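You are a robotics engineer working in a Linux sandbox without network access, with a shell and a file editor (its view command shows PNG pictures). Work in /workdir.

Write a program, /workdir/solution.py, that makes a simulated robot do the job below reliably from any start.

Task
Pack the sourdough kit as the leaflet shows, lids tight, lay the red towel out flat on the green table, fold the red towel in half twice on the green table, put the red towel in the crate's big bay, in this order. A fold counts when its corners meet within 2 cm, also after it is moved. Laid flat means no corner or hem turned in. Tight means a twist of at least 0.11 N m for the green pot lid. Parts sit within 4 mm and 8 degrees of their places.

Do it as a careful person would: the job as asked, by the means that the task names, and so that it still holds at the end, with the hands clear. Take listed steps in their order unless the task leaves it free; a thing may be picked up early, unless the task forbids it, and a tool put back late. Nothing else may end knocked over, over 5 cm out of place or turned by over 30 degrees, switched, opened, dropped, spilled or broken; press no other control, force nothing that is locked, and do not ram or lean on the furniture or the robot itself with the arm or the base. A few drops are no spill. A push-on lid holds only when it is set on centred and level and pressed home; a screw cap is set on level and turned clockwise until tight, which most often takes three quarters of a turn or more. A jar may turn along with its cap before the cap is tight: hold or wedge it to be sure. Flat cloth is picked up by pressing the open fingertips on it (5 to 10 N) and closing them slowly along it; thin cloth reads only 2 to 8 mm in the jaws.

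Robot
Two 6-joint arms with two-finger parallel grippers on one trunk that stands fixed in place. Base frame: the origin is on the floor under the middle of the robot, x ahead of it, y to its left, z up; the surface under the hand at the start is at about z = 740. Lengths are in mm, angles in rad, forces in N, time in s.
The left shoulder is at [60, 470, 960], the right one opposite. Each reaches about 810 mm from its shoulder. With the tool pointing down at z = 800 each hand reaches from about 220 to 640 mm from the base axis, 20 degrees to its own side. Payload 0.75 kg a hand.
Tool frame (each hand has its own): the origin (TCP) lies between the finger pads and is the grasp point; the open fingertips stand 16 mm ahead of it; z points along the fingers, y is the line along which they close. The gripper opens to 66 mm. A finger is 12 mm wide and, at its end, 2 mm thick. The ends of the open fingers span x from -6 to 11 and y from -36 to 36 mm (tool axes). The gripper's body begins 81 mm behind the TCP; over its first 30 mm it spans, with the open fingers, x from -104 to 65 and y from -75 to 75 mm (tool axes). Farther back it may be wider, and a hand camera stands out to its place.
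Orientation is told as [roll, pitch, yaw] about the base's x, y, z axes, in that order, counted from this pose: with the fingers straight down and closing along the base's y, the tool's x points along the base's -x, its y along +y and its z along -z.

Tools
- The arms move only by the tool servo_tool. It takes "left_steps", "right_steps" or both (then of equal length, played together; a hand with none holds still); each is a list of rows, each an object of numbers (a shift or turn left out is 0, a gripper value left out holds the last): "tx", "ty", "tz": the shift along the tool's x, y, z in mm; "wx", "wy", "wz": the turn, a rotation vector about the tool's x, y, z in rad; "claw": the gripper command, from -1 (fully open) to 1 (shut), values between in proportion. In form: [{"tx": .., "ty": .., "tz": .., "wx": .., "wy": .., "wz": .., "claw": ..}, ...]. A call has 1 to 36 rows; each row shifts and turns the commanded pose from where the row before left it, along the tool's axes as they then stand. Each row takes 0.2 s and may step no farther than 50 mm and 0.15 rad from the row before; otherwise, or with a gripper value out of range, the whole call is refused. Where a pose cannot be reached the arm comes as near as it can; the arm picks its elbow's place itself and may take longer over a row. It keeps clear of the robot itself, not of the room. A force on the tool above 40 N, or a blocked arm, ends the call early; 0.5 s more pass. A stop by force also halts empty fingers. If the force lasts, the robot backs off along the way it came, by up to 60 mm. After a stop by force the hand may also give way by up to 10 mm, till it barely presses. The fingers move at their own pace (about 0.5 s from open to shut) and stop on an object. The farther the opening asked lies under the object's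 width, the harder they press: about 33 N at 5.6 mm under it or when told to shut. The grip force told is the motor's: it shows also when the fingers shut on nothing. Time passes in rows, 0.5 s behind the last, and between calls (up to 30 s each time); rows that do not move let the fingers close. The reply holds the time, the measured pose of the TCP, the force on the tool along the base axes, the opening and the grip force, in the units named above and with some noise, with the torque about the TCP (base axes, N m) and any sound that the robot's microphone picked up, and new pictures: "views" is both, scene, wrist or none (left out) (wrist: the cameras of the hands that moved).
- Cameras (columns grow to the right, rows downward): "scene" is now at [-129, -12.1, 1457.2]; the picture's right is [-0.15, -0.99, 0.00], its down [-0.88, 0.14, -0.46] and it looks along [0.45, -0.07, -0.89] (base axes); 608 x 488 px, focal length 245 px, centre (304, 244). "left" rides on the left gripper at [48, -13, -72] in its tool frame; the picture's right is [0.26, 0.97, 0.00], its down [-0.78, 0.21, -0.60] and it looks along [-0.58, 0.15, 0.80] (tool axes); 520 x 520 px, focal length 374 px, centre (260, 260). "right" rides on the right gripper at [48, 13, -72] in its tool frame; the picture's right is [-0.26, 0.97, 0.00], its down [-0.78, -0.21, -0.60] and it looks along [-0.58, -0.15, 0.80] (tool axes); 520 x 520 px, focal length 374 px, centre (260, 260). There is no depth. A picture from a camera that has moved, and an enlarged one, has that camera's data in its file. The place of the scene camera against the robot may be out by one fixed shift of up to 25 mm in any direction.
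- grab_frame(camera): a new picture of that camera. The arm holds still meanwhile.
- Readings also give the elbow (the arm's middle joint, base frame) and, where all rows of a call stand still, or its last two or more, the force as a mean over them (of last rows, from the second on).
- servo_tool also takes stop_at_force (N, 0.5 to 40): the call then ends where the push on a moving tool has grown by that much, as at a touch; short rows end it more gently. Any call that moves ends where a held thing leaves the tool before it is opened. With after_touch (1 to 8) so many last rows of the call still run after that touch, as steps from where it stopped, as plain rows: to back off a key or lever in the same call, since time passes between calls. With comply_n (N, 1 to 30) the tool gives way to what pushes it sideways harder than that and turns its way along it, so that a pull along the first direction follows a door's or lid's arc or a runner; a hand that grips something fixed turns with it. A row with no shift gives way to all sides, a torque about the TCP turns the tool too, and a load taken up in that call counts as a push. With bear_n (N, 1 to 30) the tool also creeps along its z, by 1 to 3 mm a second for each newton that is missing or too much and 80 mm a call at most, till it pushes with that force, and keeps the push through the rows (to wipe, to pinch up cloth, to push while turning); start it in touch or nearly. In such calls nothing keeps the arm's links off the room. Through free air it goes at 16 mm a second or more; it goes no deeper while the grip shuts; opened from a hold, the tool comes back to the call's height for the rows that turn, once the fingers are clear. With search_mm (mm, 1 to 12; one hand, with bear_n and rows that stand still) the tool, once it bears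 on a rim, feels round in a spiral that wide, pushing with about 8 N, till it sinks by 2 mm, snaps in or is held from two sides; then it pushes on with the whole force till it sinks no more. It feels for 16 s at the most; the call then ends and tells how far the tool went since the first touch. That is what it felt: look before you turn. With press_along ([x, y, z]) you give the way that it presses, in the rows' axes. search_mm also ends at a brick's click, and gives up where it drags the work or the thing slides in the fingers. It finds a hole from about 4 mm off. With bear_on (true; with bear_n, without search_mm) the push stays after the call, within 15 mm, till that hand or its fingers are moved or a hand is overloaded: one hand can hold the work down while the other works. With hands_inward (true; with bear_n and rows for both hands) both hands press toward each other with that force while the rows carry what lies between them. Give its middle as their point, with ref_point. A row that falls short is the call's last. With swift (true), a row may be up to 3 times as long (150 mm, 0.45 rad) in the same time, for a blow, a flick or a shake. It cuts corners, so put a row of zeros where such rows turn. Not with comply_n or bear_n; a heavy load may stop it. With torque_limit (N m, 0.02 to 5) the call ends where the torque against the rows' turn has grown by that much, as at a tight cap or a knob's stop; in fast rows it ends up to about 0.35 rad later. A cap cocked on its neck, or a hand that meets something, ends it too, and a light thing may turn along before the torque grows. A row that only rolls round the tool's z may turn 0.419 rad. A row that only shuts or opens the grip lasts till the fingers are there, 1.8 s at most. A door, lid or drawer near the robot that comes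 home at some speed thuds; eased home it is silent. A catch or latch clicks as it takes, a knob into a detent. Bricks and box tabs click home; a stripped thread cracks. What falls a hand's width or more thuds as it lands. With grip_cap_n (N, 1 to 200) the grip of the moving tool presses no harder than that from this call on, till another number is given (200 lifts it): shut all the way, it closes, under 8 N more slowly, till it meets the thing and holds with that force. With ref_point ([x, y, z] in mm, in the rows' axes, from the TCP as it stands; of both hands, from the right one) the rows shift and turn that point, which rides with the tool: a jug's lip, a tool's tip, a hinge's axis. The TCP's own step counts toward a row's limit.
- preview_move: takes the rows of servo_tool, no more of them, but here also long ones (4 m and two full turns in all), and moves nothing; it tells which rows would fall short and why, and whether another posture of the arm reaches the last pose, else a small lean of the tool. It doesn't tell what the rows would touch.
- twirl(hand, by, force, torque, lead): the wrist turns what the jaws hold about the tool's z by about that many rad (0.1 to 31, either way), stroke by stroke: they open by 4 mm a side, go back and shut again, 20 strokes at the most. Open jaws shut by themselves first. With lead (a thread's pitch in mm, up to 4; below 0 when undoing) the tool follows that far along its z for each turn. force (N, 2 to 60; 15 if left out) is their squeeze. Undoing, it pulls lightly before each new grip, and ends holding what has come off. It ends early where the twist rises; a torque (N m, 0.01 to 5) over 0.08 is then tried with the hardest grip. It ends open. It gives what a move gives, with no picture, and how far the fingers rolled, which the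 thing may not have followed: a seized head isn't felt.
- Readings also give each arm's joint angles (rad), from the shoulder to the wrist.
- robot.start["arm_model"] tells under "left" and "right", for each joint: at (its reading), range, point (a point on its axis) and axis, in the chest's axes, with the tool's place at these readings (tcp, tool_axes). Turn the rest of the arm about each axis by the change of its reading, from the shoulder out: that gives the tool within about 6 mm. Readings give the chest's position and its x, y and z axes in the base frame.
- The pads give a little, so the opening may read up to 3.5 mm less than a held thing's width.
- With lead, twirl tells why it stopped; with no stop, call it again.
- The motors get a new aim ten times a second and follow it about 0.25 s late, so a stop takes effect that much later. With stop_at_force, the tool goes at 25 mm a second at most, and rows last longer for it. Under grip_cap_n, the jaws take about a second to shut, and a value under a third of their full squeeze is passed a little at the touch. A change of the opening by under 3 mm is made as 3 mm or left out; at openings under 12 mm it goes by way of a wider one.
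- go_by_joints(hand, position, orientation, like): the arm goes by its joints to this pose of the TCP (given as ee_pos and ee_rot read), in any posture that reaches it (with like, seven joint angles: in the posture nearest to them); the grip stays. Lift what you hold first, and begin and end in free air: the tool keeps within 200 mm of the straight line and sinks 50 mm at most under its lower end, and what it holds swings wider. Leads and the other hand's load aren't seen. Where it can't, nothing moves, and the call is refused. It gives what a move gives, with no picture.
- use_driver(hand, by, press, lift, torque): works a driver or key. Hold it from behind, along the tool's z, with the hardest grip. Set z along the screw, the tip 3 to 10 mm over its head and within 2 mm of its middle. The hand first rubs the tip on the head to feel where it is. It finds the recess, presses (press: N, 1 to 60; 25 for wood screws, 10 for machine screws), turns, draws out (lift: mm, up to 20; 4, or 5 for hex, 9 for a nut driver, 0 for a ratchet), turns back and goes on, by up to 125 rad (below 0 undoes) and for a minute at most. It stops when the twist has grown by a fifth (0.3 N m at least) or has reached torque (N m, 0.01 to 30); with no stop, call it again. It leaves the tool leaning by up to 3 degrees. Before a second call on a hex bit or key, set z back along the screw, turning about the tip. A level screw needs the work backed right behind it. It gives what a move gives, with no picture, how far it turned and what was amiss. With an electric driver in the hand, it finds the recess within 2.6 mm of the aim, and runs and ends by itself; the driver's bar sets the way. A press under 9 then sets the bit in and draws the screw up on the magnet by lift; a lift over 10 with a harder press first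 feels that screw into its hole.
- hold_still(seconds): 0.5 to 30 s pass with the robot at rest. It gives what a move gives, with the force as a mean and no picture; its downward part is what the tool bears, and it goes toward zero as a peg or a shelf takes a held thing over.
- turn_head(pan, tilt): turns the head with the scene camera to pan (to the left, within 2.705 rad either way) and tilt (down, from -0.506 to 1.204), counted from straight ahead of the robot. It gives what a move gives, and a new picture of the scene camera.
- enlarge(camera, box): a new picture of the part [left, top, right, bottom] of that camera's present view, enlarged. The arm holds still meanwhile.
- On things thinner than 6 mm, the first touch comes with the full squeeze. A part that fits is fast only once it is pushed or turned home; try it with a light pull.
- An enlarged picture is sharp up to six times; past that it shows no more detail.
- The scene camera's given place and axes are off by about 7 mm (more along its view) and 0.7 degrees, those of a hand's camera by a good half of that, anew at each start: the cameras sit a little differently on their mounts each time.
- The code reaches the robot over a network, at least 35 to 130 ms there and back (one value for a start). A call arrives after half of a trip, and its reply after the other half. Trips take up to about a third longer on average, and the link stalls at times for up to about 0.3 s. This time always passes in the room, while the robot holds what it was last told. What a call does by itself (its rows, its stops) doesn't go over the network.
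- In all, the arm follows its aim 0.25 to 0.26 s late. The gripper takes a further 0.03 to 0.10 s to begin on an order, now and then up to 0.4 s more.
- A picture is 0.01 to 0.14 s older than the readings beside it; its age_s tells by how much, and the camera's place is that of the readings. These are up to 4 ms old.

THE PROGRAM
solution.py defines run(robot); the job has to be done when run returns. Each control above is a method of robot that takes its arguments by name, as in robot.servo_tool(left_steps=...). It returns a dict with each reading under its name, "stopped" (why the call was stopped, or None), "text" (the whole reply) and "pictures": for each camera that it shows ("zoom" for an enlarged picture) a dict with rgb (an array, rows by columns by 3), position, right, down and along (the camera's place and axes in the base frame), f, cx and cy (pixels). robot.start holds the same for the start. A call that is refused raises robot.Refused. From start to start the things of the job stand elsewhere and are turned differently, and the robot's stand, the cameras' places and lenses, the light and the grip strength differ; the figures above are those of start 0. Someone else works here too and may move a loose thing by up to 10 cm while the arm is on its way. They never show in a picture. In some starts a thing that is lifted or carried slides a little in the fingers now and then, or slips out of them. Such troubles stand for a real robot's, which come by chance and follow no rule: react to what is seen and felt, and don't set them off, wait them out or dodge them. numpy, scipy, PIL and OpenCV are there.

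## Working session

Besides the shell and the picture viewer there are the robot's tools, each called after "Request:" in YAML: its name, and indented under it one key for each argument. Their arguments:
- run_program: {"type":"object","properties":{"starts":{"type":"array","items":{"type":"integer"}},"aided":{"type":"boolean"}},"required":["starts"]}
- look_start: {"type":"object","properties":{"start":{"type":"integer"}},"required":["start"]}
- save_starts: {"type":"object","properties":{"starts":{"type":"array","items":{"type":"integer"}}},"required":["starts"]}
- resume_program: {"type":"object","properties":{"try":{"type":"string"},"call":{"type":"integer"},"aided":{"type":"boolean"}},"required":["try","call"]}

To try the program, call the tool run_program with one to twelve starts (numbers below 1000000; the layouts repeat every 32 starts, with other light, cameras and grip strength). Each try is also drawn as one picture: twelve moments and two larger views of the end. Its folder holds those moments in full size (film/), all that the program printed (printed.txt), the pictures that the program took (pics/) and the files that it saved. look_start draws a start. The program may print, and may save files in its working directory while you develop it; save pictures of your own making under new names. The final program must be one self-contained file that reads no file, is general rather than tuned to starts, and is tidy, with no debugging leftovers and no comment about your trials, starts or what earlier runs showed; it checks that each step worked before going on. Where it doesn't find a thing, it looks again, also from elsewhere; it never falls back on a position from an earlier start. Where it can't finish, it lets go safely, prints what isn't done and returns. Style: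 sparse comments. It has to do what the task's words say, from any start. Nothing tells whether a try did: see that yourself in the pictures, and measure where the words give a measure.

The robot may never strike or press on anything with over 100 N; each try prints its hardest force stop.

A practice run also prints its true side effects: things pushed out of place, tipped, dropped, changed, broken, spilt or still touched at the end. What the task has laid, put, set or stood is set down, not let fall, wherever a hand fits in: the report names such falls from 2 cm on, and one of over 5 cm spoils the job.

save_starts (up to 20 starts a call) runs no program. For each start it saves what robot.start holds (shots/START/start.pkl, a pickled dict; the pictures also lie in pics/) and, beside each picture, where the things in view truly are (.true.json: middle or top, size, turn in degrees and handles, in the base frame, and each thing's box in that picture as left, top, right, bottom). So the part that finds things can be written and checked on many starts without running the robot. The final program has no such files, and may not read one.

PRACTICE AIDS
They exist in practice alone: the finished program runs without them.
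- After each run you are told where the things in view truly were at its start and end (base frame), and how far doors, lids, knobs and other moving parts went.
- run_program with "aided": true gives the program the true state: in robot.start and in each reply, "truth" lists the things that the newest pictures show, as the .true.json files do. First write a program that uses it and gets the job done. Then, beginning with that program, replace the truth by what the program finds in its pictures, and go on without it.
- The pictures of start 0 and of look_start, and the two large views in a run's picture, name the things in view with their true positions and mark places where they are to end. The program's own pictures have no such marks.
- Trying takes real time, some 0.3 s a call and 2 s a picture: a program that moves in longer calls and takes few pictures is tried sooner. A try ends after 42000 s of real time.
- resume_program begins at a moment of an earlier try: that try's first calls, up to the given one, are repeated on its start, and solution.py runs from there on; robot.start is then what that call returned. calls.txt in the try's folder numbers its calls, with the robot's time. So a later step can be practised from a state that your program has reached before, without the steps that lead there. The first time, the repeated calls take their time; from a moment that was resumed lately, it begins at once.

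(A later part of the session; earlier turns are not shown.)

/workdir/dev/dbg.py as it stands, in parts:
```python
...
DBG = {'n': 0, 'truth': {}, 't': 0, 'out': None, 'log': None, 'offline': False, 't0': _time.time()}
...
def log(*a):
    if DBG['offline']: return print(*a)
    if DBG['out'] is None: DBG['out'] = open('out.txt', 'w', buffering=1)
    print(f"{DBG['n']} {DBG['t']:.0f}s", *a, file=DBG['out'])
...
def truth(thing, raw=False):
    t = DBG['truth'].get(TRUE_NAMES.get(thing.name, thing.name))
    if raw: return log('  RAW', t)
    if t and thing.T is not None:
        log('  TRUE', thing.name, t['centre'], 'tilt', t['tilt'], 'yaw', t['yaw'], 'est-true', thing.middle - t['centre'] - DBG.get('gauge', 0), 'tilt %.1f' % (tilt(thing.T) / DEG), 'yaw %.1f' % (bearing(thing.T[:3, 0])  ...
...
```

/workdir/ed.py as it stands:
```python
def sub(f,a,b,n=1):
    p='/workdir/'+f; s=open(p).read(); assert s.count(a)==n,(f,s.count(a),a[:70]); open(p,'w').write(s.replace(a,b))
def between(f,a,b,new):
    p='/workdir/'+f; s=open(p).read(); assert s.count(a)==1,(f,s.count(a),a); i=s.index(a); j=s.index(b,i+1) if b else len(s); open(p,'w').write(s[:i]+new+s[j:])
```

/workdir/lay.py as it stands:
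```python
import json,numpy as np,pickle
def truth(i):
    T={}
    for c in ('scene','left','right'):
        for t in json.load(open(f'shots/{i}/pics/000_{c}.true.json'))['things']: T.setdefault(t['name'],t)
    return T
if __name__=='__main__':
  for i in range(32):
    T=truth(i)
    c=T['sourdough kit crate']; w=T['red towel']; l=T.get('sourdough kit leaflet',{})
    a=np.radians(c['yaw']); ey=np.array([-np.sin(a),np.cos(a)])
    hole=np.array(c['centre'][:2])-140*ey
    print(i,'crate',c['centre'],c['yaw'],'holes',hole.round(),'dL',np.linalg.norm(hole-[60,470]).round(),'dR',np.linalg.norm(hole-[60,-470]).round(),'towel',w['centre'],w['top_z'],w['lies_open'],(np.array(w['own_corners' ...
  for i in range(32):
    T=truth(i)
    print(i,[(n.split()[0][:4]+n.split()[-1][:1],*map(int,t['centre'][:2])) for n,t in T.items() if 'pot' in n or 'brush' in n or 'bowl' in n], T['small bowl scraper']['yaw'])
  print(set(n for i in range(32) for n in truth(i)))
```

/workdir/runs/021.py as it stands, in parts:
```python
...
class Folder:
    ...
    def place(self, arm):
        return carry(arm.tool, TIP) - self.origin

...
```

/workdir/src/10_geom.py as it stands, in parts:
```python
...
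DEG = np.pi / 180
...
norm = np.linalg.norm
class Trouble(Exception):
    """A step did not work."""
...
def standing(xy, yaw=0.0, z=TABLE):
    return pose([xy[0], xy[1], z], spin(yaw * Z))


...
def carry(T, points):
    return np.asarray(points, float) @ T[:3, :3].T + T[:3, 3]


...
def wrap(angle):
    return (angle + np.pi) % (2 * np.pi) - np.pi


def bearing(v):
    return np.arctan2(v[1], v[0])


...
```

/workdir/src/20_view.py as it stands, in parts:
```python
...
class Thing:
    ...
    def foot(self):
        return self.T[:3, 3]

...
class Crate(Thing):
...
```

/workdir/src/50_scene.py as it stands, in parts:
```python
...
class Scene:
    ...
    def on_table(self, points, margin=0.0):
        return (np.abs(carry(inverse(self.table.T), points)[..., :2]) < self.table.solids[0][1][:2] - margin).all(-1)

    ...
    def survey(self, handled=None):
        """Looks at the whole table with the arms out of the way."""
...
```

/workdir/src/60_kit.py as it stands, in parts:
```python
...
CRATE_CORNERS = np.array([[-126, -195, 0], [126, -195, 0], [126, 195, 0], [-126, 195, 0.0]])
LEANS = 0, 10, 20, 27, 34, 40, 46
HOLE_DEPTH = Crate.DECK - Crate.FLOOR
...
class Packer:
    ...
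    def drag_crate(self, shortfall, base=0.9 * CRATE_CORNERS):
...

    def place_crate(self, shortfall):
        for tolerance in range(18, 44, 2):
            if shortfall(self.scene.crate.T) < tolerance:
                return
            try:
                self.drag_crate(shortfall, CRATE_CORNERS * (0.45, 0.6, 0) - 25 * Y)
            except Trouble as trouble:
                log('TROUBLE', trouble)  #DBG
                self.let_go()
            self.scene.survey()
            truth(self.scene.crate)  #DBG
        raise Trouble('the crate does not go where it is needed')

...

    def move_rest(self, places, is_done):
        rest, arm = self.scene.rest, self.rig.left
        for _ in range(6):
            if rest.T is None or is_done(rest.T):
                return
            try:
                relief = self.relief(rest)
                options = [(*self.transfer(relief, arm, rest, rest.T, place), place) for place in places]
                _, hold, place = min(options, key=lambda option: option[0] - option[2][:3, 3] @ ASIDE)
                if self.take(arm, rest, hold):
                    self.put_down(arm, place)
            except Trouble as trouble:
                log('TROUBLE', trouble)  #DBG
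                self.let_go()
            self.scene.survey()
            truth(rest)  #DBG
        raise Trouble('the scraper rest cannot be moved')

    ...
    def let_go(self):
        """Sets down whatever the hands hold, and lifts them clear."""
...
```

```bash
cd /workdir && cat src/70_towel.py src/75_fold.py | tail -c +29001; echo ------; cat dev/dbg.py; echo -----; cat dev/x1.py; echo -----; cat dev/x9.py; echo; cat build.py; cat both.sh; cat dev/t13.py
```

```text
------
def draw(view, things, others=(), scale=1):
    I = cv2.resize(np.uint8(view.rgb[..., ::-1] * (0.6 + 0.4 * view.clear[..., None])), None, fx=scale, fy=scale, interpolation=cv2.INTER_CUBIC)
    for t in things:
        if t.T is None: continue
        P, u, n = trace(view, t, others)
        if len(P) < 2: continue
        o, s = probe(view, t.tint, u, n, 2)
        for a, oo, ss in zip(u, o, s):
            cv2.circle(I, tuple(int(x) for x in ((a + .5) * scale - .5) * 16), 14, (255, 255, 0) if ss > .3 and abs(oo) < 1.5 else (0, 0, 255), -1, cv2.LINE_AA, 4)
    return I


import sys as _sys, pickle as _pickle, time as _time, os as _os
np.set_printoptions(precision=1, suppress=True, linewidth=220)
DBG = {'n': 0, 'truth': {}, 't': 0, 'out': None, 'log': None, 'offline': False, 't0': _time.time()}
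TRUE_NAMES = {'crate': 'sourdough kit crate', 'green pot': 'starter pot', 'yellow pot': 'flour pot', 'purple pot': 'seed pot', 'blue pot': 'salt pot', 'brush': 'round flour brush',
              'scraper': 'small bowl scraper', 'green lid': 'green pot lid', 'yellow lid': 'yellow pot lid', 'purple lid': 'purple pot lid', 'blue lid': 'blue pot lid'}
def tw(g): return g * [1, 1, 1, 1 / DEG, 1 / DEG, 1 / DEG]
def log(*a):
    if DBG['offline']: return print(*a)
    if DBG['out'] is None: DBG['out'] = open('out.txt', 'w', buffering=1)
    print(f"{DBG['n']} {DBG['t']:.0f}s", *a, file=DBG['out'])
def record(name, k, r):
    DBG['n'] += 1; DBG['t'] = r.get('time_s', DBG['t'])
    for t in r.get('truth') or []: DBG['truth'][t['name']] = t
    if DBG['offline']: return
    if DBG['log'] is None: DBG['log'] = open('log.pkl', 'wb')
    _pickle.dump((name, k, {a: b for a, b in r.items() if a != 'pictures'}, _time.time() - DBG['t0']), DBG['log']); DBG['log'].flush()
    odd = {a: b for a, b in r.items() if not a.startswith(('left_', 'right_', 'chest', 'head')) and 'joints allow' not in a and 'times; it has' not in a and a != 'taken' and not a.startswith(('stops so', 'stopped in')) and a not in ('pictures', 'text', 'truth', 'time_s') and b is not None}
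    if odd: log('  !', name, odd)
def show(tag, view, things=(), others=()):
    if not DBG['offline']: cv2.imwrite(f"d{DBG['n']:04d}_{tag}.jpg", draw(view, things, others))
def truth(thing, raw=False):
    t = DBG['truth'].get(TRUE_NAMES.get(thing.name, thing.name))
    if raw: return log('  RAW', t)
    if t and thing.T is not None:
        log('  TRUE', thing.name, t['centre'], 'tilt', t['tilt'], 'yaw', t['yaw'], 'est-true', thing.middle - t['centre'] - DBG.get('gauge', 0), 'tilt %.1f' % (tilt(thing.T) / DEG), 'yaw %.1f' % (bearing(thing.T[:3, 0]) / DEG), {k: v for k, v in t.items() if k not in ('name', 'centre', 'size', 'yaw', 'tilt', 'foot_top_z')})
def gauge(scene):
    t = DBG['truth'].get('green table')
    if t: DBG['gauge'] = scene.table.foot - t['top']; log('gauge', DBG['gauge'])
def seated(packer, part):
    t = DBG['truth'].get(TRUE_NAMES.get(part.name, part.name)); c = DBG['truth'].get('sourdough kit crate')
    if t and c:
        C = standing(c['centre'], bearing(packer.scene.crate.T[:3, 0]))
        log('  SEAT', part.name, np.array(t['centre']) - carry(C @ part.seat, part.height / 2 * Z), 'tilt', t['tilt'], 'yaw', t['yaw'], 'z', t['foot_top_z'], 'crate', c['centre'][:2], c['yaw'], 'F', packer.rig.reply['right_ft_force'])
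def snap(rig, tag, cams=()):
    if DBG['offline']: return
    u = rig.head.project(np.array([470, 60, 830.]))
    rgb = rig.call('enlarge', camera='scene', box=[u[0] - 115, u[1] - 92, u[0] + 115, u[1] + 92])['pictures']['zoom']['rgb']
    cv2.imwrite(f"s{DBG['n']:04d}_{tag}.jpg", np.asarray(rgb)[..., ::-1])
    cloth(tag)
    for c in cams:
        cv2.imwrite(f"s{DBG['n']:04d}_{tag}_{c}.jpg", np.asarray(rig.call('grab_frame', camera=c)['pictures'][c]['rgb'])[..., ::-1])
def cloth(tag=''):
    t = DBG['truth'].get('red towel')
    if t: log('  CLOTH', tag, np.int32(t['own_corners']).tolist(), t['lies_open'], t['top_z'], {k: v for k, v in t.items() if k not in ('name', 'centre', 'corners', 'own_corners', 'lies_open', 'top_z', 'box')})
def show_outline(view, o):
    if DBG['offline']: return
    I = np.uint8(view.rgb[..., ::-1]).copy()
    for p in view.project(o.points[::3]): cv2.circle(I, tuple(map(int, p)), 1, (255, 255, 0), -1)
    for t in o.tips:
        a, b = view.project(np.array([t.point, t.point + 25 * t.out]))
        cv2.line(I, tuple(map(int, a)), tuple(map(int, b)), (0, 255, 255), 2); cv2.putText(I, '%.0f' % (t.angle / DEG), tuple(map(int, b)), 0, .7, (0, 255, 255), 2)
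        if t.hem is not None: cv2.line(I, tuple(map(int, a)), tuple(map(int, view.project(t.point + 45 * t.hem))), (255, 0, 0), 3)
    I = cv2.copyMakeBorder(I, 0, 0, 0, max(660 - I.shape[1], 0), 0)
    x = int(np.clip(view.project(o.points).mean(0)[0] - 330, 0, I.shape[1] - 660))
    cv2.imwrite(f"s{DBG['n']:04d}_look.jpg", I[:, x:x + 660])
    log('  look', 'area %.3f flaw %.1f' % (o.area, o.flaw()), o.sides, np.int32(o.corners[:, :2]).tolist(), [(np.int32(t.point[:2]).tolist(), int(t.angle / DEG)) for t in o.tips]); cloth()
    _pickle.dump((cv2.imencode('.png', np.uint8(view.rgb + .5))[1], view.T, view.f, view.centre + .5, DBG['truth'].get('red towel'), DBG.get('gauge')), open(f"v{DBG['n']:04d}.pkl", 'wb'))
def checkpoint(scene, tag, **more):
    rig = scene.rig
    st = dict(arms=[{k: v for k, v in vars(a).items() if k not in ('rig', 'load')} for a in rig.arms], head=(rig.head.T, rig.head.f, rig.head.centre + .5, rig.head.size),
              things={t.name: t.T for t in [scene.table, scene.crate, scene.rest] + scene.parts}, packed=[t.name for t in scene.packed], towel=scene.towel, leaflet=scene.leaflet, more=more, gauge=DBG.get('gauge', 0))
    _pickle.dump(st, open(f"ck_{DBG['n']:04d}_{tag}.pkl", 'wb')); log('CHECKPOINT', tag)
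def restore(robot):
    import base64, zlib
    S = _pickle.loads(zlib.decompress(base64.b64decode(STATE)))
    now = robot.hold_still(seconds=0.5)['time_s']; st = S[min(S, key=lambda t: abs(t + 0.7 - now))]; log('RESUME', st['more']['name'], now)
    rig = Rig.__new__(Rig); rig.robot, rig.reply, rig.sounds = robot, robot.start, ''
    rig.arms = rig.left, rig.right = Arm.__new__(Arm), Arm.__new__(Arm)
    for a, d in zip(rig.arms, st['arms']): vars(a).update(d, rig=rig, load=None)
    T, f, c, size = st['head']; rig.head = View(np.zeros((size[1], size[0], 3)), T, f, c)
    rig.call('hold_still', seconds=0.5)
    s = Scene(rig)
    for t in [s.table, s.crate, s.rest] + s.parts: t.T = st['things'][t.name]
    s.packed = [t for t in s.parts if t.name in st['packed']]; s.towel, s.leaflet = st['towel'], st['leaflet']; DBG['gauge'] = st['gauge']
    return rig, s, st['more']
-----
def run(robot):
    rig = Rig(robot); s = Scene(rig)
    s.survey(); gauge(s)
    s.calibrate()
    p = Packer(rig, s)
    p.pack()
    log('END', [t.name for t in s.packed])
-----
def run(robot):
    rig, s, more = restore(robot); f = Folder(rig, s); p = Packer(rig, s)
    s.pots, s.lids, s.packed = [], [], [s.scraper, s.brush]
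    try:
        f.flatten()
        f.iron(f.look())
        f.fold_lengthwise(); checkpoint(s, 'fold1')
        f.fold_across(); checkpoint(s, 'fold2')
        if DBG['offline']: s.crate.T = standing((410, -228), 0.1)
        else: s.survey(); p.fetch_crate(); checkpoint(s, 'fetched')
        f.stow()
    except Trouble as e: log('TROUBLE', e)

import sys,glob,re
# build.py [final] [extra files...]
args=sys.argv[1:]; final='final' in args; extra=[a for a in args if a.endswith('.py')]
out=next((a[2:] for a in args if a.startswith('o=')),'solution.py')
parts=[open(f).read().rstrip('\n') for f in sorted(glob.glob('/workdir/src/*.py'))]
s='\n\n\n'.join(parts)+'\n'
if final: s=''.join(l for l in s.splitlines(True) if '#DBG' not in l)
else: s+='\n\n'+open('/workdir/dev/dbg.py').read()+''.join('\n\n'+open(f).read() for f in extra)
open(out,'w').write(s); compile(s,out,'exec')
export OMP_NUM_THREADS=1 OPENBLAS_NUM_THREADS=1; (timeout 500 python3 $1 $(seq 0 15) > /tmp/a0.txt 2>&1 & timeout 500 python3 $1 $(seq 16 31) > /tmp/a1.txt 2>&1; wait); cat /tmp/a0.txt /tmp/a1.txt
exec(open('/workdir/dev/lib.py').read())
import lay
class Fake:
    def __init__(s,i): s.start=pickle.load(open(f'/workdir/shots/{i}/start.pkl','rb'))
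def world(i):
    rig=Rig(Fake(i)); s=Scene(rig); T=lay.truth(i)
    s.table.T=standing(T.get('green table',{'top':[600,-70]})['top'])
    for t in [s.crate,s.rest]+s.parts:
        n=TRUE_NAMES.get(t.name,t.name)
        if n in T: t.T=truthT(T[n])
    s.rest.T=s.home=shifted(s.scraper.T,-6*Z)
    v=vw(f'/workdir/shots/{i}/pics/000_scene.png'); s.find_clutter(v)
    patch=np.maximum(footprint(np.array(T['red towel']['corners'])),s.towel>0)>0
    s.towel=np.float32(patch*np.minimum(15+1.5*CELL*ndimage.distance_transform_edt(patch),60)); s.leaflet=0*s.towel
    return rig,s,Packer(rig,s)
if __name__=='__main__':
  log=lambda *a:None
  for i in map(int,sys.argv[1:]):
    rig,s,p=world(i); t0=time.time(); out=[i]
    def drag(shortfall,overhang=.9*CRATE_CORNERS):
        path=p.plan_drag(shortfall,overhang); b=shortfall(s.crate.T); s.crate.T=path[-1]@inverse(path[0])@s.crate.T; s.follow_crate(); g=gap(path[0],path[-1]); out.append('[%.0f>%.0f]'%(b,shortfall(s.crate.T)))
    def take(arm,part,hold):
        if hold is None: raise Trouble('no hold')
        out.append(arm.side[0]+'%.0f'%(180-tilt(hold)/DEG)); p.part=part; return True
    def put(arm,spot): p.part.T=spot
    p.drag_crate,p.take,p.put_down,p.let_go,s.survey=drag,take,put,lambda:out.append('T'),lambda *a:None
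    try:
        for k in range(4):
            if p.crate_is_handy(): break
            drag(p.shortfall)
        out.append('blade %.0f %.0f'%(p.transfer(p.relief(s.scraper),rig.left,s.scraper,s.scraper.T)[0],p.blade_hold()[0]))
        s.packed.append(s.scraper); s.follow_crate()
        for part in s.parts[1:]:
            if 'hops' in os.environ:
                try: p.fetch(part)
                except Trouble as e: out.append('FAIL')
                out.append('|')
            s.packed.append(part); s.follow_crate()
        if 'hops' not in os.environ:
            out.append('aside'); p.push_crate_aside(); out.append((np.int32(s.crate.foot[:2]).tolist(),int(bearing(s.crate.T[:3,0])/DEG),'edge',s.table.foot[1]-600))
            out.append('rest'); p.set_rest_aside(); out.append(np.int32(s.rest.foot[:2]))
            f=Folder(rig,s); s.towel=30*footprint(carry(standing((max(f.origin[0]+15,310),145),-15*DEG),[[0,-90,0],[0,90,0],[200,90,0],[200,-90,0]]))
            out.append('fetch'); p.fetch_crate(); p.put_rest_back()
    except Trouble as e: out.append('TROUBLE '+str(e))
    print(*[str(o).replace('np.float64','') for o in out],'%.0fs'%(time.time()-t0),flush=True)
```

```bash
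cd /workdir && python3 build.py && cat dev/lib.py | head -30; time bash both.sh dev/t13.py
```

```text
import os,sys,glob,json,pickle,time
sys.path.insert(0,'/workdir')
from mont import mont
for f in sorted(glob.glob('/workdir/src/*.py'))+['/workdir/dev/dbg.py']: exec(compile(open(f).read(),f,'exec'))
np.set_printoptions(precision=2,suppress=True,linewidth=200)
def pic(f):
    j=json.load(open(f[:-4]+'.json')); j['rgb']=cv2.imread(f)[:,:,::-1].copy(); return j
def vw(f):
    j=pic(f); return View(j['rgb'],camera_pose(j),j['f'],(j['cx'],j['cy']))
def tw(g): return g*[1,1,1,1/DEG,1/DEG,1/DEG]
def reading(r,h): return pose(r[h+'_ee_pos'],Rotation.from_euler('xyz',r[h+'_ee_rot']).as_matrix()@np.diag([-1.,1,-1]))
def truthT(t):
    if 'top' in t: return standing(t['top'])
    return standing(t['centre'],t['yaw']*DEG,t['foot_top_z'][0])
DBG['offline']=True
def stream(f):
    f=open(f if f.endswith('.pkl') else f'/workdir/runs/{f}/log.pkl','rb')
    while True:
        try: yield pickle.load(f)
        except Exception: return
0 blade 1 23 aside [296>235] [235>161] [161>130] [130>64] [64>6] ([456, -416], -8, 'edge', (-670.0)) rest l0 [305 498] fetch [200>9] l0 4s
1 blade 2 2 aside [232>107] [107>87] [87>85] [85>89] [89>83] [83>85] [85>89] [89>87] [87>84] [84>83] [83>83] [83>84] [84>89] TROUBLE the crate does not go where it is needed 3s
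2 blade 2 4 aside [356>219] [219>155] [155>123] [123>58] [58>19] ([531, -435], -19, 'edge', (-620.0)) rest l0 [305 500] fetch [259>42] [42>14] l0 4s
3 [53>0] blade 0 4 aside [155>0] ([525, -486], -6, 'edge', (-720.0)) rest l0 [305 448] fetch [287>64] [64>10] l0 3s
4 [85>0] blade 2 1 aside [414>240] [240>167] [167>92] [92>53] [53>39] [39>39] [39>40] [40>38] [38>45] [45>38] [38>35] ([451, -424], 39, 'edge', (-570.0)) rest [417 414] fetch [216>13] 8s
5 [32>0] blade 3 2 aside [160>124] [124>85] [85>46] [46>0] ([506, -533], -7, 'edge', (-770.0)) rest l0 [295 398] fetch [324>101] [101>9] l0 5s
6 blade 1 2 aside [235>92] [92>49] [49>0] ([471, -469], -8, 'edge', (-720.0)) rest l0 [305 448] fetch [254>37] [37>7] l0 4s
7 [82>0] blade 2 2 aside [96>12] ([567, -480], 35, 'edge', (-670.0)) rest l0 [295 498] fetch [295>81] [81>7] l0 4s
8 [147>5] blade 1 5 aside [285>219] [219>140] [140>71] [71>15] ([460, -434], 33, 'edge', (-670.0)) rest l0 [295 498] fetch [218>10] l0 5s
9 [79>0] blade 1 2 aside [123>46] [46>2] ([592, -439], 28, 'edge', (-720.0)) rest l0 [305 448] fetch [267>49] [49>9] l0 5s
10 [128>16] blade 1 10 aside [120>15] ([518, -366], 12, 'edge', (-520.0)) rest [305 435] fetch [164>15] 2s
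11 [205>59] [59>0] blade 3 4 aside [398>233] [233>161] [161>88] [88>53] [53>42] [42>39] [39>39] [39>38] [38>38] [38>38] ([496, -429], 45, 'edge', (-570.0)) rest l0 [355 500] fetch [238>43] [43>11] l0 10s
12 blade 3 1 aside [240>191] [191>127] [127>53] [53>6] ([513, -445], -13, 'edge', (-720.0)) rest l0 [305 448] fetch [251>44] [44>16] l0 4s
13 blade 1 12 aside [316>244] [244>168] [168>117] [117>33] [33>0] ([497, -470], -8, 'edge', (-770.0)) rest l0 [295 398] fetch [263>40] [40>13] l0 5s
14 [122>0] blade 2 2 aside [131>45] [45>44] [44>40] [40>45] [45>42] [42>39] [39>38] [38>38] [38>38] [38>37] ([470, -428], 43, 'edge', (-570.0)) rest l0 [305 500] fetch [229>24] [24>10] l0 9s
15 [149>0] blade 4 3 aside [132>45] [45>0] ([524, -546], 28, 'edge', (-820.0)) rest l0 [305 348] fetch [334>111] [111>7] l0 5s
16 [63>0] blade 2 4 aside [370>237] [237>166] [166>91] [91>52] [52>38] [38>38] [38>38] [38>39] [39>39] [39>44] [44>36] ([455, -424], 40, 'edge', (-570.0)) rest [368 425] fetch [218>13] 8s
17 blade 3 2 aside [239>103] [103>70] [70>9] ([446, -463], -12, 'edge', (-620.0)) rest l0 [305 500] fetch [247>38] [38>8] l0 3s
18 [53>0] blade 2 2 aside [98>18] ([572, -444], 39, 'edge', (-620.0)) rest l0 [305 500] fetch [270>66] [66>12] l0 4s
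19 blade 1 11 aside [145>0] ([572, -374], 0, 'edge', (-520.0)) rest [409 494] fetch [214>8] 1s
20 [135>0] blade 1 3 aside [265>210] [210>133] [133>71] [71>36] [36>0] ([549, -453], 26, 'edge', (-670.0)) rest l0 [305 498] fetch [256>46] [46>10] l0 7s
21 [74>0] blade 1 3 aside [138>44] [44>4] ([487, -440], 31, 'edge', (-720.0)) rest l0 [305 448] fetch [226>23] [23>8] l0 5s
22 [54>0] blade 5 5 aside [260>191] [191>113] [113>39] [39>0] ([466, -473], 29, 'edge', (-770.0)) rest l0 [295 398] fetch [253>43] [43>10] l0 6s
23 blade 2 1 aside [155>20] [20>0] ([455, -419], -7, 'edge', (-620.0)) rest l0 [305 500] fetch [202>12] l0 2s
24 blade 2 2 aside [200>90] [90>88] [88>83] [83>83] [83>83] [83>83] [83>61] [61>33] ([419, -371], -7, 'edge', (-520.0)) rest l0 [305 500] fetch [150>12] l0 3s
25 [58>1] blade 2 5 aside [94>21] [21>0] ([532, -414], 3, 'edge', (-570.0)) rest l0 [305 500] fetch [218>17] l0 3s
26 blade 2 2 aside [329>107] [107>83] [83>79] [79>78] [78>78] [78>76] [76>75] [75>42] [42>0] ([453, -426], 0, 'edge', (-570.0)) rest l0 [295 500] fetch [204>26] [26>7] l0 5s
27 blade 2 5 aside ([485, -457], 25, 'edge', (-670.0)) rest l0 [305 498] fetch [237>23] [23>14] l0 2s
28 blade 1 2 aside [261>118] [118>80] [80>3] ([455, -449], -11, 'edge', (-620.0)) rest l0 [305 500] fetch [234>21] [21>7] l0 3s
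29 [58>0] blade 2 7 aside [536>274] [274>258] [258>198] [198>112] [112>61] [61>39] [39>39] [39>38] [38>37] [37>39] [39>38] ([466, -430], 46, 'edge', (-570.0)) rest [349 444] fetch [235>30] [30>11] 10s
30 blade 1 4 aside [341>213] [213>146] [146>114] [114>48] [48>21] ([504, -434], -19, 'edge', (-620.0)) rest l0 [305 500] fetch [247>41] [41>6] l0 4s
31 blade 0 7 aside [274>203] [203>135] [135>57] [57>20] ([441, -472], 35, 'edge', (-770.0)) rest l0 [295 398] fetch [256>37] [37>10] l0 6s
real	1m20.291s
user	2m33.090s
sys	0m0.498s
```

```bash
cd /workdir && cat ed.py && python3 - <<'EOF'
from ed import *
between('src/60_kit.py','    def place_crate(self, shortfall):','    def move_rest(self','''    def place_crate(self, places):
        """Drags the crate till it stands at one of these places, each given by x, y and yaw."""
        def shortfall(C):
            return np.hypot(norm(goals[:, :2] - C[:2, 3], axis=1), 230 * wrap(goals[:, 2] - bearing(C[:3, 0]))).min()

        goals = np.array([place for place in places if self.scene.on_table(carry(standing(place, place[2]), CRATE_BASE), 8).all()])
        for tolerance in range(18, 44, 2):
            if shortfall(self.scene.crate.T) < tolerance:
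                return
            try:
                self.drag_crate(shortfall, CRATE_BASE)
            except Trouble as trouble:
                log('TROUBLE', trouble)  #DBG
                self.let_go()
            self.scene.survey()
            truth(self.scene.crate)  #DBG
        raise Trouble('the crate does not go where it is needed')

    def push_crate_aside(self):
        """Makes room for the towel, with the bay toward it and within reach."""
        limit = max(self.scene.table.foot[1] - 245, -210)
        self.place_crate([(x, y - carry(standing((0, 0), yaw), CRATE_CORNERS)[:, 1].max(), yaw)
                          for x in range(455, 560, 15) for y in limit - np.arange(0, 70, 15) for yaw in np.arange(-9, 28, 3) * DEG])

    def fetch_crate(self):
        """Brings the bay where both hands reach it, with the pots to its right."""
        self.place_crate([(395 + 2.3 * slant, -229, slant * DEG) for slant in range(4, 19, 2)])

''')
sub('src/60_kit.py',"LEANS = 0,","CRATE_BASE = CRATE_CORNERS * (0.45, 0.6, 0) - 25 * Y  # what has to stay over the table\nLEANS = 0,")
EOF
python3 build.py; time bash both.sh dev/t13.py
```

```text
def sub(f,a,b,n=1):
    p='/workdir/'+f; s=open(p).read(); assert s.count(a)==n,(f,s.count(a),a[:70]); open(p,'w').write(s.replace(a,b))
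def between(f,a,b,new):
    p='/workdir/'+f; s=open(p).read(); assert s.count(a)==1,(f,s.count(a),a); i=s.index(a); j=s.index(b,i+1) if b else len(s); open(p,'w').write(s[:i]+new+s[j:])
0 blade 1 23 aside [550>422] [422>260] [260>135] [135>17] ([490, -498], -8, 'edge', (-670.0)) rest l0 [305 498] fetch [288>67] [67>7] l0 5s
1 blade 2 2 aside [347>214] [214>103] [103>4] ([467, -366], -2, 'edge', (-520.0)) rest l0 [295 500] fetch [153>15] l0 2s
2 blade 2 4 aside [453>355] [355>185] [185>49] [49>14] ([460, -465], -9, 'edge', (-620.0)) rest l0 [305 500] fetch [249>36] [36>11] l0 4s
3 [53>0] blade 0 4 aside [132>10] ([525, -486], -6, 'edge', (-720.0)) rest l0 [305 448] fetch [287>64] [64>10] l0 3s
4 [85>0] blade 2 1 aside [712>560] [560>419] [419>391] [391>394] [394>397] [397>394] [394>397] [397>394] [394>397] [397>394] [394>397] [397>394] [394>397] TROUBLE the crate does not go where it is needed 3s
5 [32>0] blade 3 2 aside [326>202] [202>110] [110>7] ([492, -478], -6, 'edge', (-770.0)) rest l0 [295 398] fetch [267>46] [46>13] l0 4s
6 blade 1 2 aside [346>193] [193>102] [102>7] ([541, -457], -8, 'edge', (-720.0)) rest l0 [305 448] fetch [270>59] [59>5] l0 3s
7 [82>0] blade 2 2 aside [192>43] [43>7] ([518, -453], 25, 'edge', (-670.0)) rest l0 [295 498] fetch [241>23] [23>8] l0 5s
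8 [147>5] blade 1 5 aside [568>427] [427>270] [270>117] [117>36] [36>7] ([459, -460], 26, 'edge', (-670.0)) rest l0 [295 498] fetch [235>31] [31>14] l0 7s
9 [79>0] blade 1 2 aside [252>105] [105>15] ([441, -467], 28, 'edge', (-720.0)) rest l0 [305 448] fetch [242>26] [26>13] l0 6s
10 [128>16] blade 1 10 aside [158>37] [37>3] ([544, -365], 2, 'edge', (-520.0)) rest [305 435] fetch [185>5] 3s
11 [205>59] [59>0] blade 3 4 aside [710>561] [561>427] [427>302] [302>170] [170>90] [90>9] ([476, -416], -3, 'edge', (-570.0)) rest l0 [355 500] fetch [203>12] l0 5s
12 blade 3 1 aside [478>339] [339>187] [187>42] [42>9] ([460, -460], -8, 'edge', (-720.0)) rest l0 [305 448] fetch [244>31] [31>11] l0 5s
13 blade 1 12 aside [638>487] [487>428] [428>427] [427>423] [423>427] [427>423] [423>427] [427>424] [424>427] [427>424] [424>427] [427>424] [424>427] TROUBLE the crate does not go where it is needed 2s
14 [122>0] blade 2 2 aside [344>206] [206>137] [137>14] ([493, -423], 2, 'edge', (-570.0)) rest l0 [305 500] fetch [210>11] l0 4s
15 [149>0] blade 4 3 aside [246>130] [130>13] ([553, -507], 28, 'edge', (-820.0)) rest l0 [305 348] fetch [305>86] [86>7] l0 6s
16 [63>0] blade 2 4 aside [686>575] [575>424] [424>307] [307>147] [147>69] [69>41] [41>8] ([539, -408], 1, 'edge', (-570.0)) rest [368 425] fetch [216>21] [21>9] 7s
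17 blade 3 2 aside [344>179] [179>88] [88>11] ([537, -430], -7, 'edge', (-620.0)) rest l0 [305 500] fetch [245>34] [34>12] l0 3s
18 [53>0] blade 2 2 aside [203>56] [56>11] ([508, -432], 26, 'edge', (-620.0)) rest l0 [305 500] fetch [218>11] l0 4s
19 blade 1 11 aside [122>7] ([534, -362], 2, 'edge', (-520.0)) rest [409 494] fetch [178>14] 1s
20 [135>0] blade 1 3 aside [525>388] [388>236] [236>92] [92>34] [34>8] ([458, -448], 26, 'edge', (-670.0)) rest l0 [305 498] fetch [223>25] [25>12] l0 7s
21 [74>0] blade 1 3 aside [257>105] [105>12] ([476, -438], 29, 'edge', (-720.0)) rest l0 [305 448] fetch [218>28] [28>18] l0 5s
22 [54>0] blade 5 5 aside [533>410] [410>238] [238>102] [102>47] [47>6] ([453, -466], 25, 'edge', (-770.0)) rest l0 [295 398] fetch [239>31] [31>12] l0 8s
23 blade 2 1 aside [188>48] [48>5] ([456, -418], -8, 'edge', (-620.0)) rest l0 [305 500] fetch [203>12] l0 3s
24 blade 2 2 aside [302>149] [149>76] [76>7] ([496, -363], -1, 'edge', (-520.0)) rest l0 [305 500] fetch [162>17] l0 2s
25 [58>1] blade 2 5 aside [146>21] [21>10] ([532, -402], 4, 'edge', (-570.0)) rest l0 [305 500] fetch [206>20] [20>9] l0 4s
26 blade 2 2 aside [373>200] [200>106] [106>35] [35>10] ([510, -414], -1, 'edge', (-570.0)) rest l0 [295 500] fetch [211>20] [20>8] l0 4s
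27 blade 2 5 aside ([485, -457], 25, 'edge', (-670.0)) rest l0 [305 498] fetch [235>22] [22>8] l0 2s
28 blade 1 2 aside [368>213] [213>102] [102>9] ([510, -428], -8, 'edge', (-620.0)) rest l0 [305 500] fetch [231>27] [27>12] l0 3s
29 [58>0] blade 2 7 aside [694>527] [527>381] [381>226] [226>118] [118>9] ([478, -402], 1, 'edge', (-570.0)) rest [349 444] fetch [187>8] 4s
30 blade 1 4 aside [437>349] [349>351] [351>352] [352>353] [353>355] [355>359] [359>188] [188>51] [51>10] ([464, -458], -10, 'edge', (-620.0)) rest l0 [305 500] fetch [244>28] [28>9] l0 4s
31 blade 0 7 aside [562>412] [412>268] [268>108] [108>30] [30>10] ([504, -442], 29, 'edge', (-770.0)) rest l0 [295 398] fetch [229>9] l0 7s
real	1m11.111s
user	2m11.367s
sys	0m0.572s
```

```bash
cd /workdir && sed -i "s/out.append('\[%.0f>%.0f\]'%(b,shortfall(s.crate.T)))/out.append('[%.0f>%.0f]'%(b,shortfall(s.crate.T))+(str((np.int32(s.crate.foot[:2]).tolist(),int(bearing(s.crate.T[:3,0])\/DEG),np.int32(path[0][:2,3]).tolist(),np.int32(g[:2]).tolist())) if 'v' in os.environ else ''))/" dev/t13.py && v=1 python3 dev/t13.py 4 13 30 | cut -c1-700
```

```text
4 [85>0]([411, -329], 178, [407, -344], [-119, 0]) blade 2 1 aside [712>560]([503, -412], -142, [286, -419], [175, -141]) [560>419]([639, -454], -104, [418, -505], [212, -73]) [419>391]([675, -465], -93, [583, -567], [56, -19]) [391>394]([673, -480], -94, [639, -586], [-2, -14]) [394>397]([671, -495], -94, [637, -601], [-2, -14]) [397>394]([673, -480], -94, [634, -616], [2, 14]) [394>397]([671, -495], -94, [637, -601], [-2, -14]) [397>394]([673, -480], -94, [634, -616], [2, 14]) [394>397]([671, -495], -94, [637, -601], [-2, -14]) [397>394]([673, -480], -94, [634, -616], [2, 14]) [394>397]([671, -495], -94, [637, -601], [-2, -14]) [397>394]([673, -480], -94, [634, -616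], [2, 14]) [394>397]([6
13 blade 1 12 aside [638>487]([606, -534], -128, [387, -615], [213, -73]) [487>428]([665, -580], -108, [507, -613], [92, -75]) [428>427]([665, -593], -107, [600, -689], [2, -14]) [427>423]([671, -580], -106, [602, -703], [7, 13]) [423>427]([665, -593], -107, [610, -690], [-7, -13]) [427>423]([672, -580], -106, [602, -703], [7, 13]) [423>427]([665, -593], -107, [610, -690], [-7, -13]) [427>424]([672, -580], -106, [602, -703], [7, 13]) [424>427]([665, -593], -107, [610, -690], [-7, -13]) [427>424]([672, -580], -106, [602, -703], [7, 13]) [424>427]([665, -593], -107, [610, -690], [-7, -13]) [427>424]([672, -580], -106, [602, -703], [7, 13]) [424>427]([665, -593], -107, [610, -690], [-7, -13]) T
30 blade 1 4 aside [437>349]([675, -420], -89, [521, -440], [126, -103]) [349>351]([674, -435], -90, [648, -544], [-2, -14]) [351>352]([672, -450], -90, [646, -559], [-2, -14]) [352>353]([670, -465], -91, [643, -573], [-2, -14]) [353>355]([668, -480], -91, [641, -588], [-2, -14]) [355>359]([664, -494], -92, [638, -603], [-7, -13]) [359>188]([509, -456], -55, [642, -369], [-225, 0]) [188>51]([425, -413], -19, [619, -275], [-213, 72]) [51>10]([464, -458], -10, [300, -399], [37, -64]) ([464, -458], -10, 'edge', (-620.0)) rest l0 [305 500] fetch [244>28]([400, -256], 4, [460, -262], [-112, 195]) [28>9]([415, -220], 8, [516, -154], [7, 44]) l0 5s
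```

```bash
cd /workdir && python3 - <<'EOF'
from ed import *
sub('src/60_kit.py',"""            return np.hypot(norm(goals[:, :2] - C[:2, 3], axis=1), 230 * wrap(goals[:, 2] - bearing(C[:3, 0]))).min()
""","""            beyond = max(norm((carry(C, Crate.BAY) - self.rig.right.shoulder)[:2]) - 540, 0)
            return beyond + np.hypot(norm(goals[:, :2] - C[:2, 3], axis=1), 230 * wrap(goals[:, 2] - bearing(C[:3, 0]))).min()
""")
EOF
python3 build.py; time bash both.sh dev/t13.py
```

```text
0 blade 1 23 aside [552>482] [482>322] [322>175] [175>25] ([458, -503], -12, 'edge', (-670.0)) rest l0 [305 498] fetch [288>76] [76>11] l0 5s
1 blade 2 2 aside [354>214] [214>107] [107>9] ([463, -365], 1, 'edge', (-520.0)) rest l0 [295 500] fetch [148>11] l0 2s
2 blade 2 4 aside [516>430] [430>256] [256>120] [120>8] ([461, -415], -3, 'edge', (-620.0)) rest l0 [305 500] fetch [198>17] l0 3s
3 [53>0] blade 0 4 aside [186>10] ([525, -486], -6, 'edge', (-720.0)) rest l0 [305 448] fetch [287>64] [64>10] l0 3s
4 [85>0] blade 2 1 aside [712>560] [560>427] [427>317] [317>182] [182>60] [60>15] ([490, -402], -5, 'edge', (-570.0)) rest [417 414] fetch [197>21] [21>6] 6s
5 [32>0] blade 3 2 aside [326>202] [202>115] [115>7] ([492, -478], -6, 'edge', (-770.0)) rest l0 [295 398] fetch [267>46] [46>13] l0 4s
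6 blade 1 2 aside [414>193] [193>113] [113>7] ([541, -457], -8, 'edge', (-720.0)) rest l0 [305 448] fetch [270>59] [59>5] l0 3s
7 [82>0] blade 2 2 aside [192>43] [43>7] ([518, -453], 25, 'edge', (-670.0)) rest l0 [295 498] fetch [241>23] [23>8] l0 6s
8 [147>5] blade 1 5 aside [568>427] [427>270] [270>117] [117>36] [36>7] ([459, -460], 26, 'edge', (-670.0)) rest l0 [295 498] fetch [235>31] [31>14] l0 7s
9 [79>0] blade 1 2 aside [252>105] [105>15] ([441, -467], 28, 'edge', (-720.0)) rest l0 [305 448] fetch [242>26] [26>13] l0 5s
10 [128>16] blade 1 10 aside [158>37] [37>3] ([544, -365], 2, 'edge', (-520.0)) rest [305 435] fetch [185>5] 3s
11 [205>59] [59>0] blade 3 4 aside [710>561] [561>430] [430>326] [326>183] [183>100] [100>12] ([466, -422], -3, 'edge', (-570.0)) rest l0 [355 500] fetch [206>16] l0 6s
12 blade 3 1 aside [482>339] [339>192] [192>42] [42>9] ([460, -460], -8, 'edge', (-720.0)) rest l0 [305 448] fetch [244>31] [31>11] l0 6s
13 blade 1 12 aside [638>519] [519>342] [342>198] [198>87] [87>8] ([456, -472], -7, 'edge', (-770.0)) rest l0 [295 398] fetch [254>44] [44>12] l0 6s
14 [122>0] blade 2 2 aside [344>206] [206>137] [137>14] ([493, -423], 2, 'edge', (-570.0)) rest l0 [305 500] fetch [210>11] l0 4s
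15 [149>0] blade 4 3 aside [246>130] [130>13] ([553, -507], 28, 'edge', (-820.0)) rest l0 [305 348] fetch [305>86] [86>7] l0 5s
16 [63>0] blade 2 4 aside [686>575] [575>424] [424>307] [307>147] [147>69] [69>41] [41>8] ([539, -408], 1, 'edge', (-570.0)) rest [368 425] fetch [216>21] [21>9] 7s
17 blade 3 2 aside [374>179] [179>91] [91>11] ([537, -430], -7, 'edge', (-620.0)) rest l0 [305 500] fetch [245>34] [34>12] l0 3s
18 [53>0] blade 2 2 aside [203>56] [56>11] ([508, -432], 26, 'edge', (-620.0)) rest l0 [305 500] fetch [218>11] l0 4s
19 blade 1 11 aside [134>7] ([534, -362], 2, 'edge', (-520.0)) rest [409 494] fetch [178>14] 1s
20 [135>0] blade 1 3 aside [525>388] [388>236] [236>92] [92>34] [34>8] ([458, -448], 26, 'edge', (-670.0)) rest l0 [305 498] fetch [223>25] [25>12] l0 8s
21 [74>0] blade 1 3 aside [257>105] [105>12] ([476, -438], 29, 'edge', (-720.0)) rest l0 [305 448] fetch [218>28] [28>18] l0 5s
22 [54>0] blade 5 5 aside [533>410] [410>238] [238>102] [102>47] [47>6] ([453, -466], 25, 'edge', (-770.0)) rest l0 [295 398] fetch [239>31] [31>12] l0 8s
23 blade 2 1 aside [188>48] [48>5] ([456, -418], -8, 'edge', (-620.0)) rest l0 [305 500] fetch [203>12] l0 3s
24 blade 2 2 aside [365>149] [149>76] [76>7] ([496, -363], -1, 'edge', (-520.0)) rest l0 [305 500] fetch [162>17] l0 2s
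25 [58>1] blade 2 5 aside [146>21] [21>10] ([532, -402], 4, 'edge', (-570.0)) rest l0 [305 500] fetch [206>20] [20>9] l0 4s
26 blade 2 2 aside [445>200] [200>106] [106>35] [35>10] ([510, -414], -1, 'edge', (-570.0)) rest l0 [295 500] fetch [211>20] [20>8] l0 4s
27 blade 2 5 aside ([485, -457], 25, 'edge', (-670.0)) rest l0 [305 498] fetch [235>22] [22>8] l0 3s
28 blade 1 2 aside [401>213] [213>113] [113>9] ([465, -425], -7, 'edge', (-620.0)) rest l0 [305 500] fetch [210>13] l0 3s
29 [58>0] blade 2 7 aside [694>527] [527>418] [418>261] [261>152] [152>13] ([445, -415], -4, 'edge', (-570.0)) rest [349 444] fetch [194>24] [24>8] 5s
30 blade 1 4 aside [501>422] [422>246] [246>114] [114>9] ([446, -453], -8, 'edge', (-620.0)) rest l0 [305 500] fetch [233>33] [33>13] l0 4s
31 blade 0 7 aside [562>412] [412>268] [268>108] [108>30] [30>10] ([504, -442], 29, 'edge', (-770.0)) rest l0 [295 398] fetch [229>9] l0 6s
real	1m15.415s
user	2m18.676s
sys	0m0.634s
```

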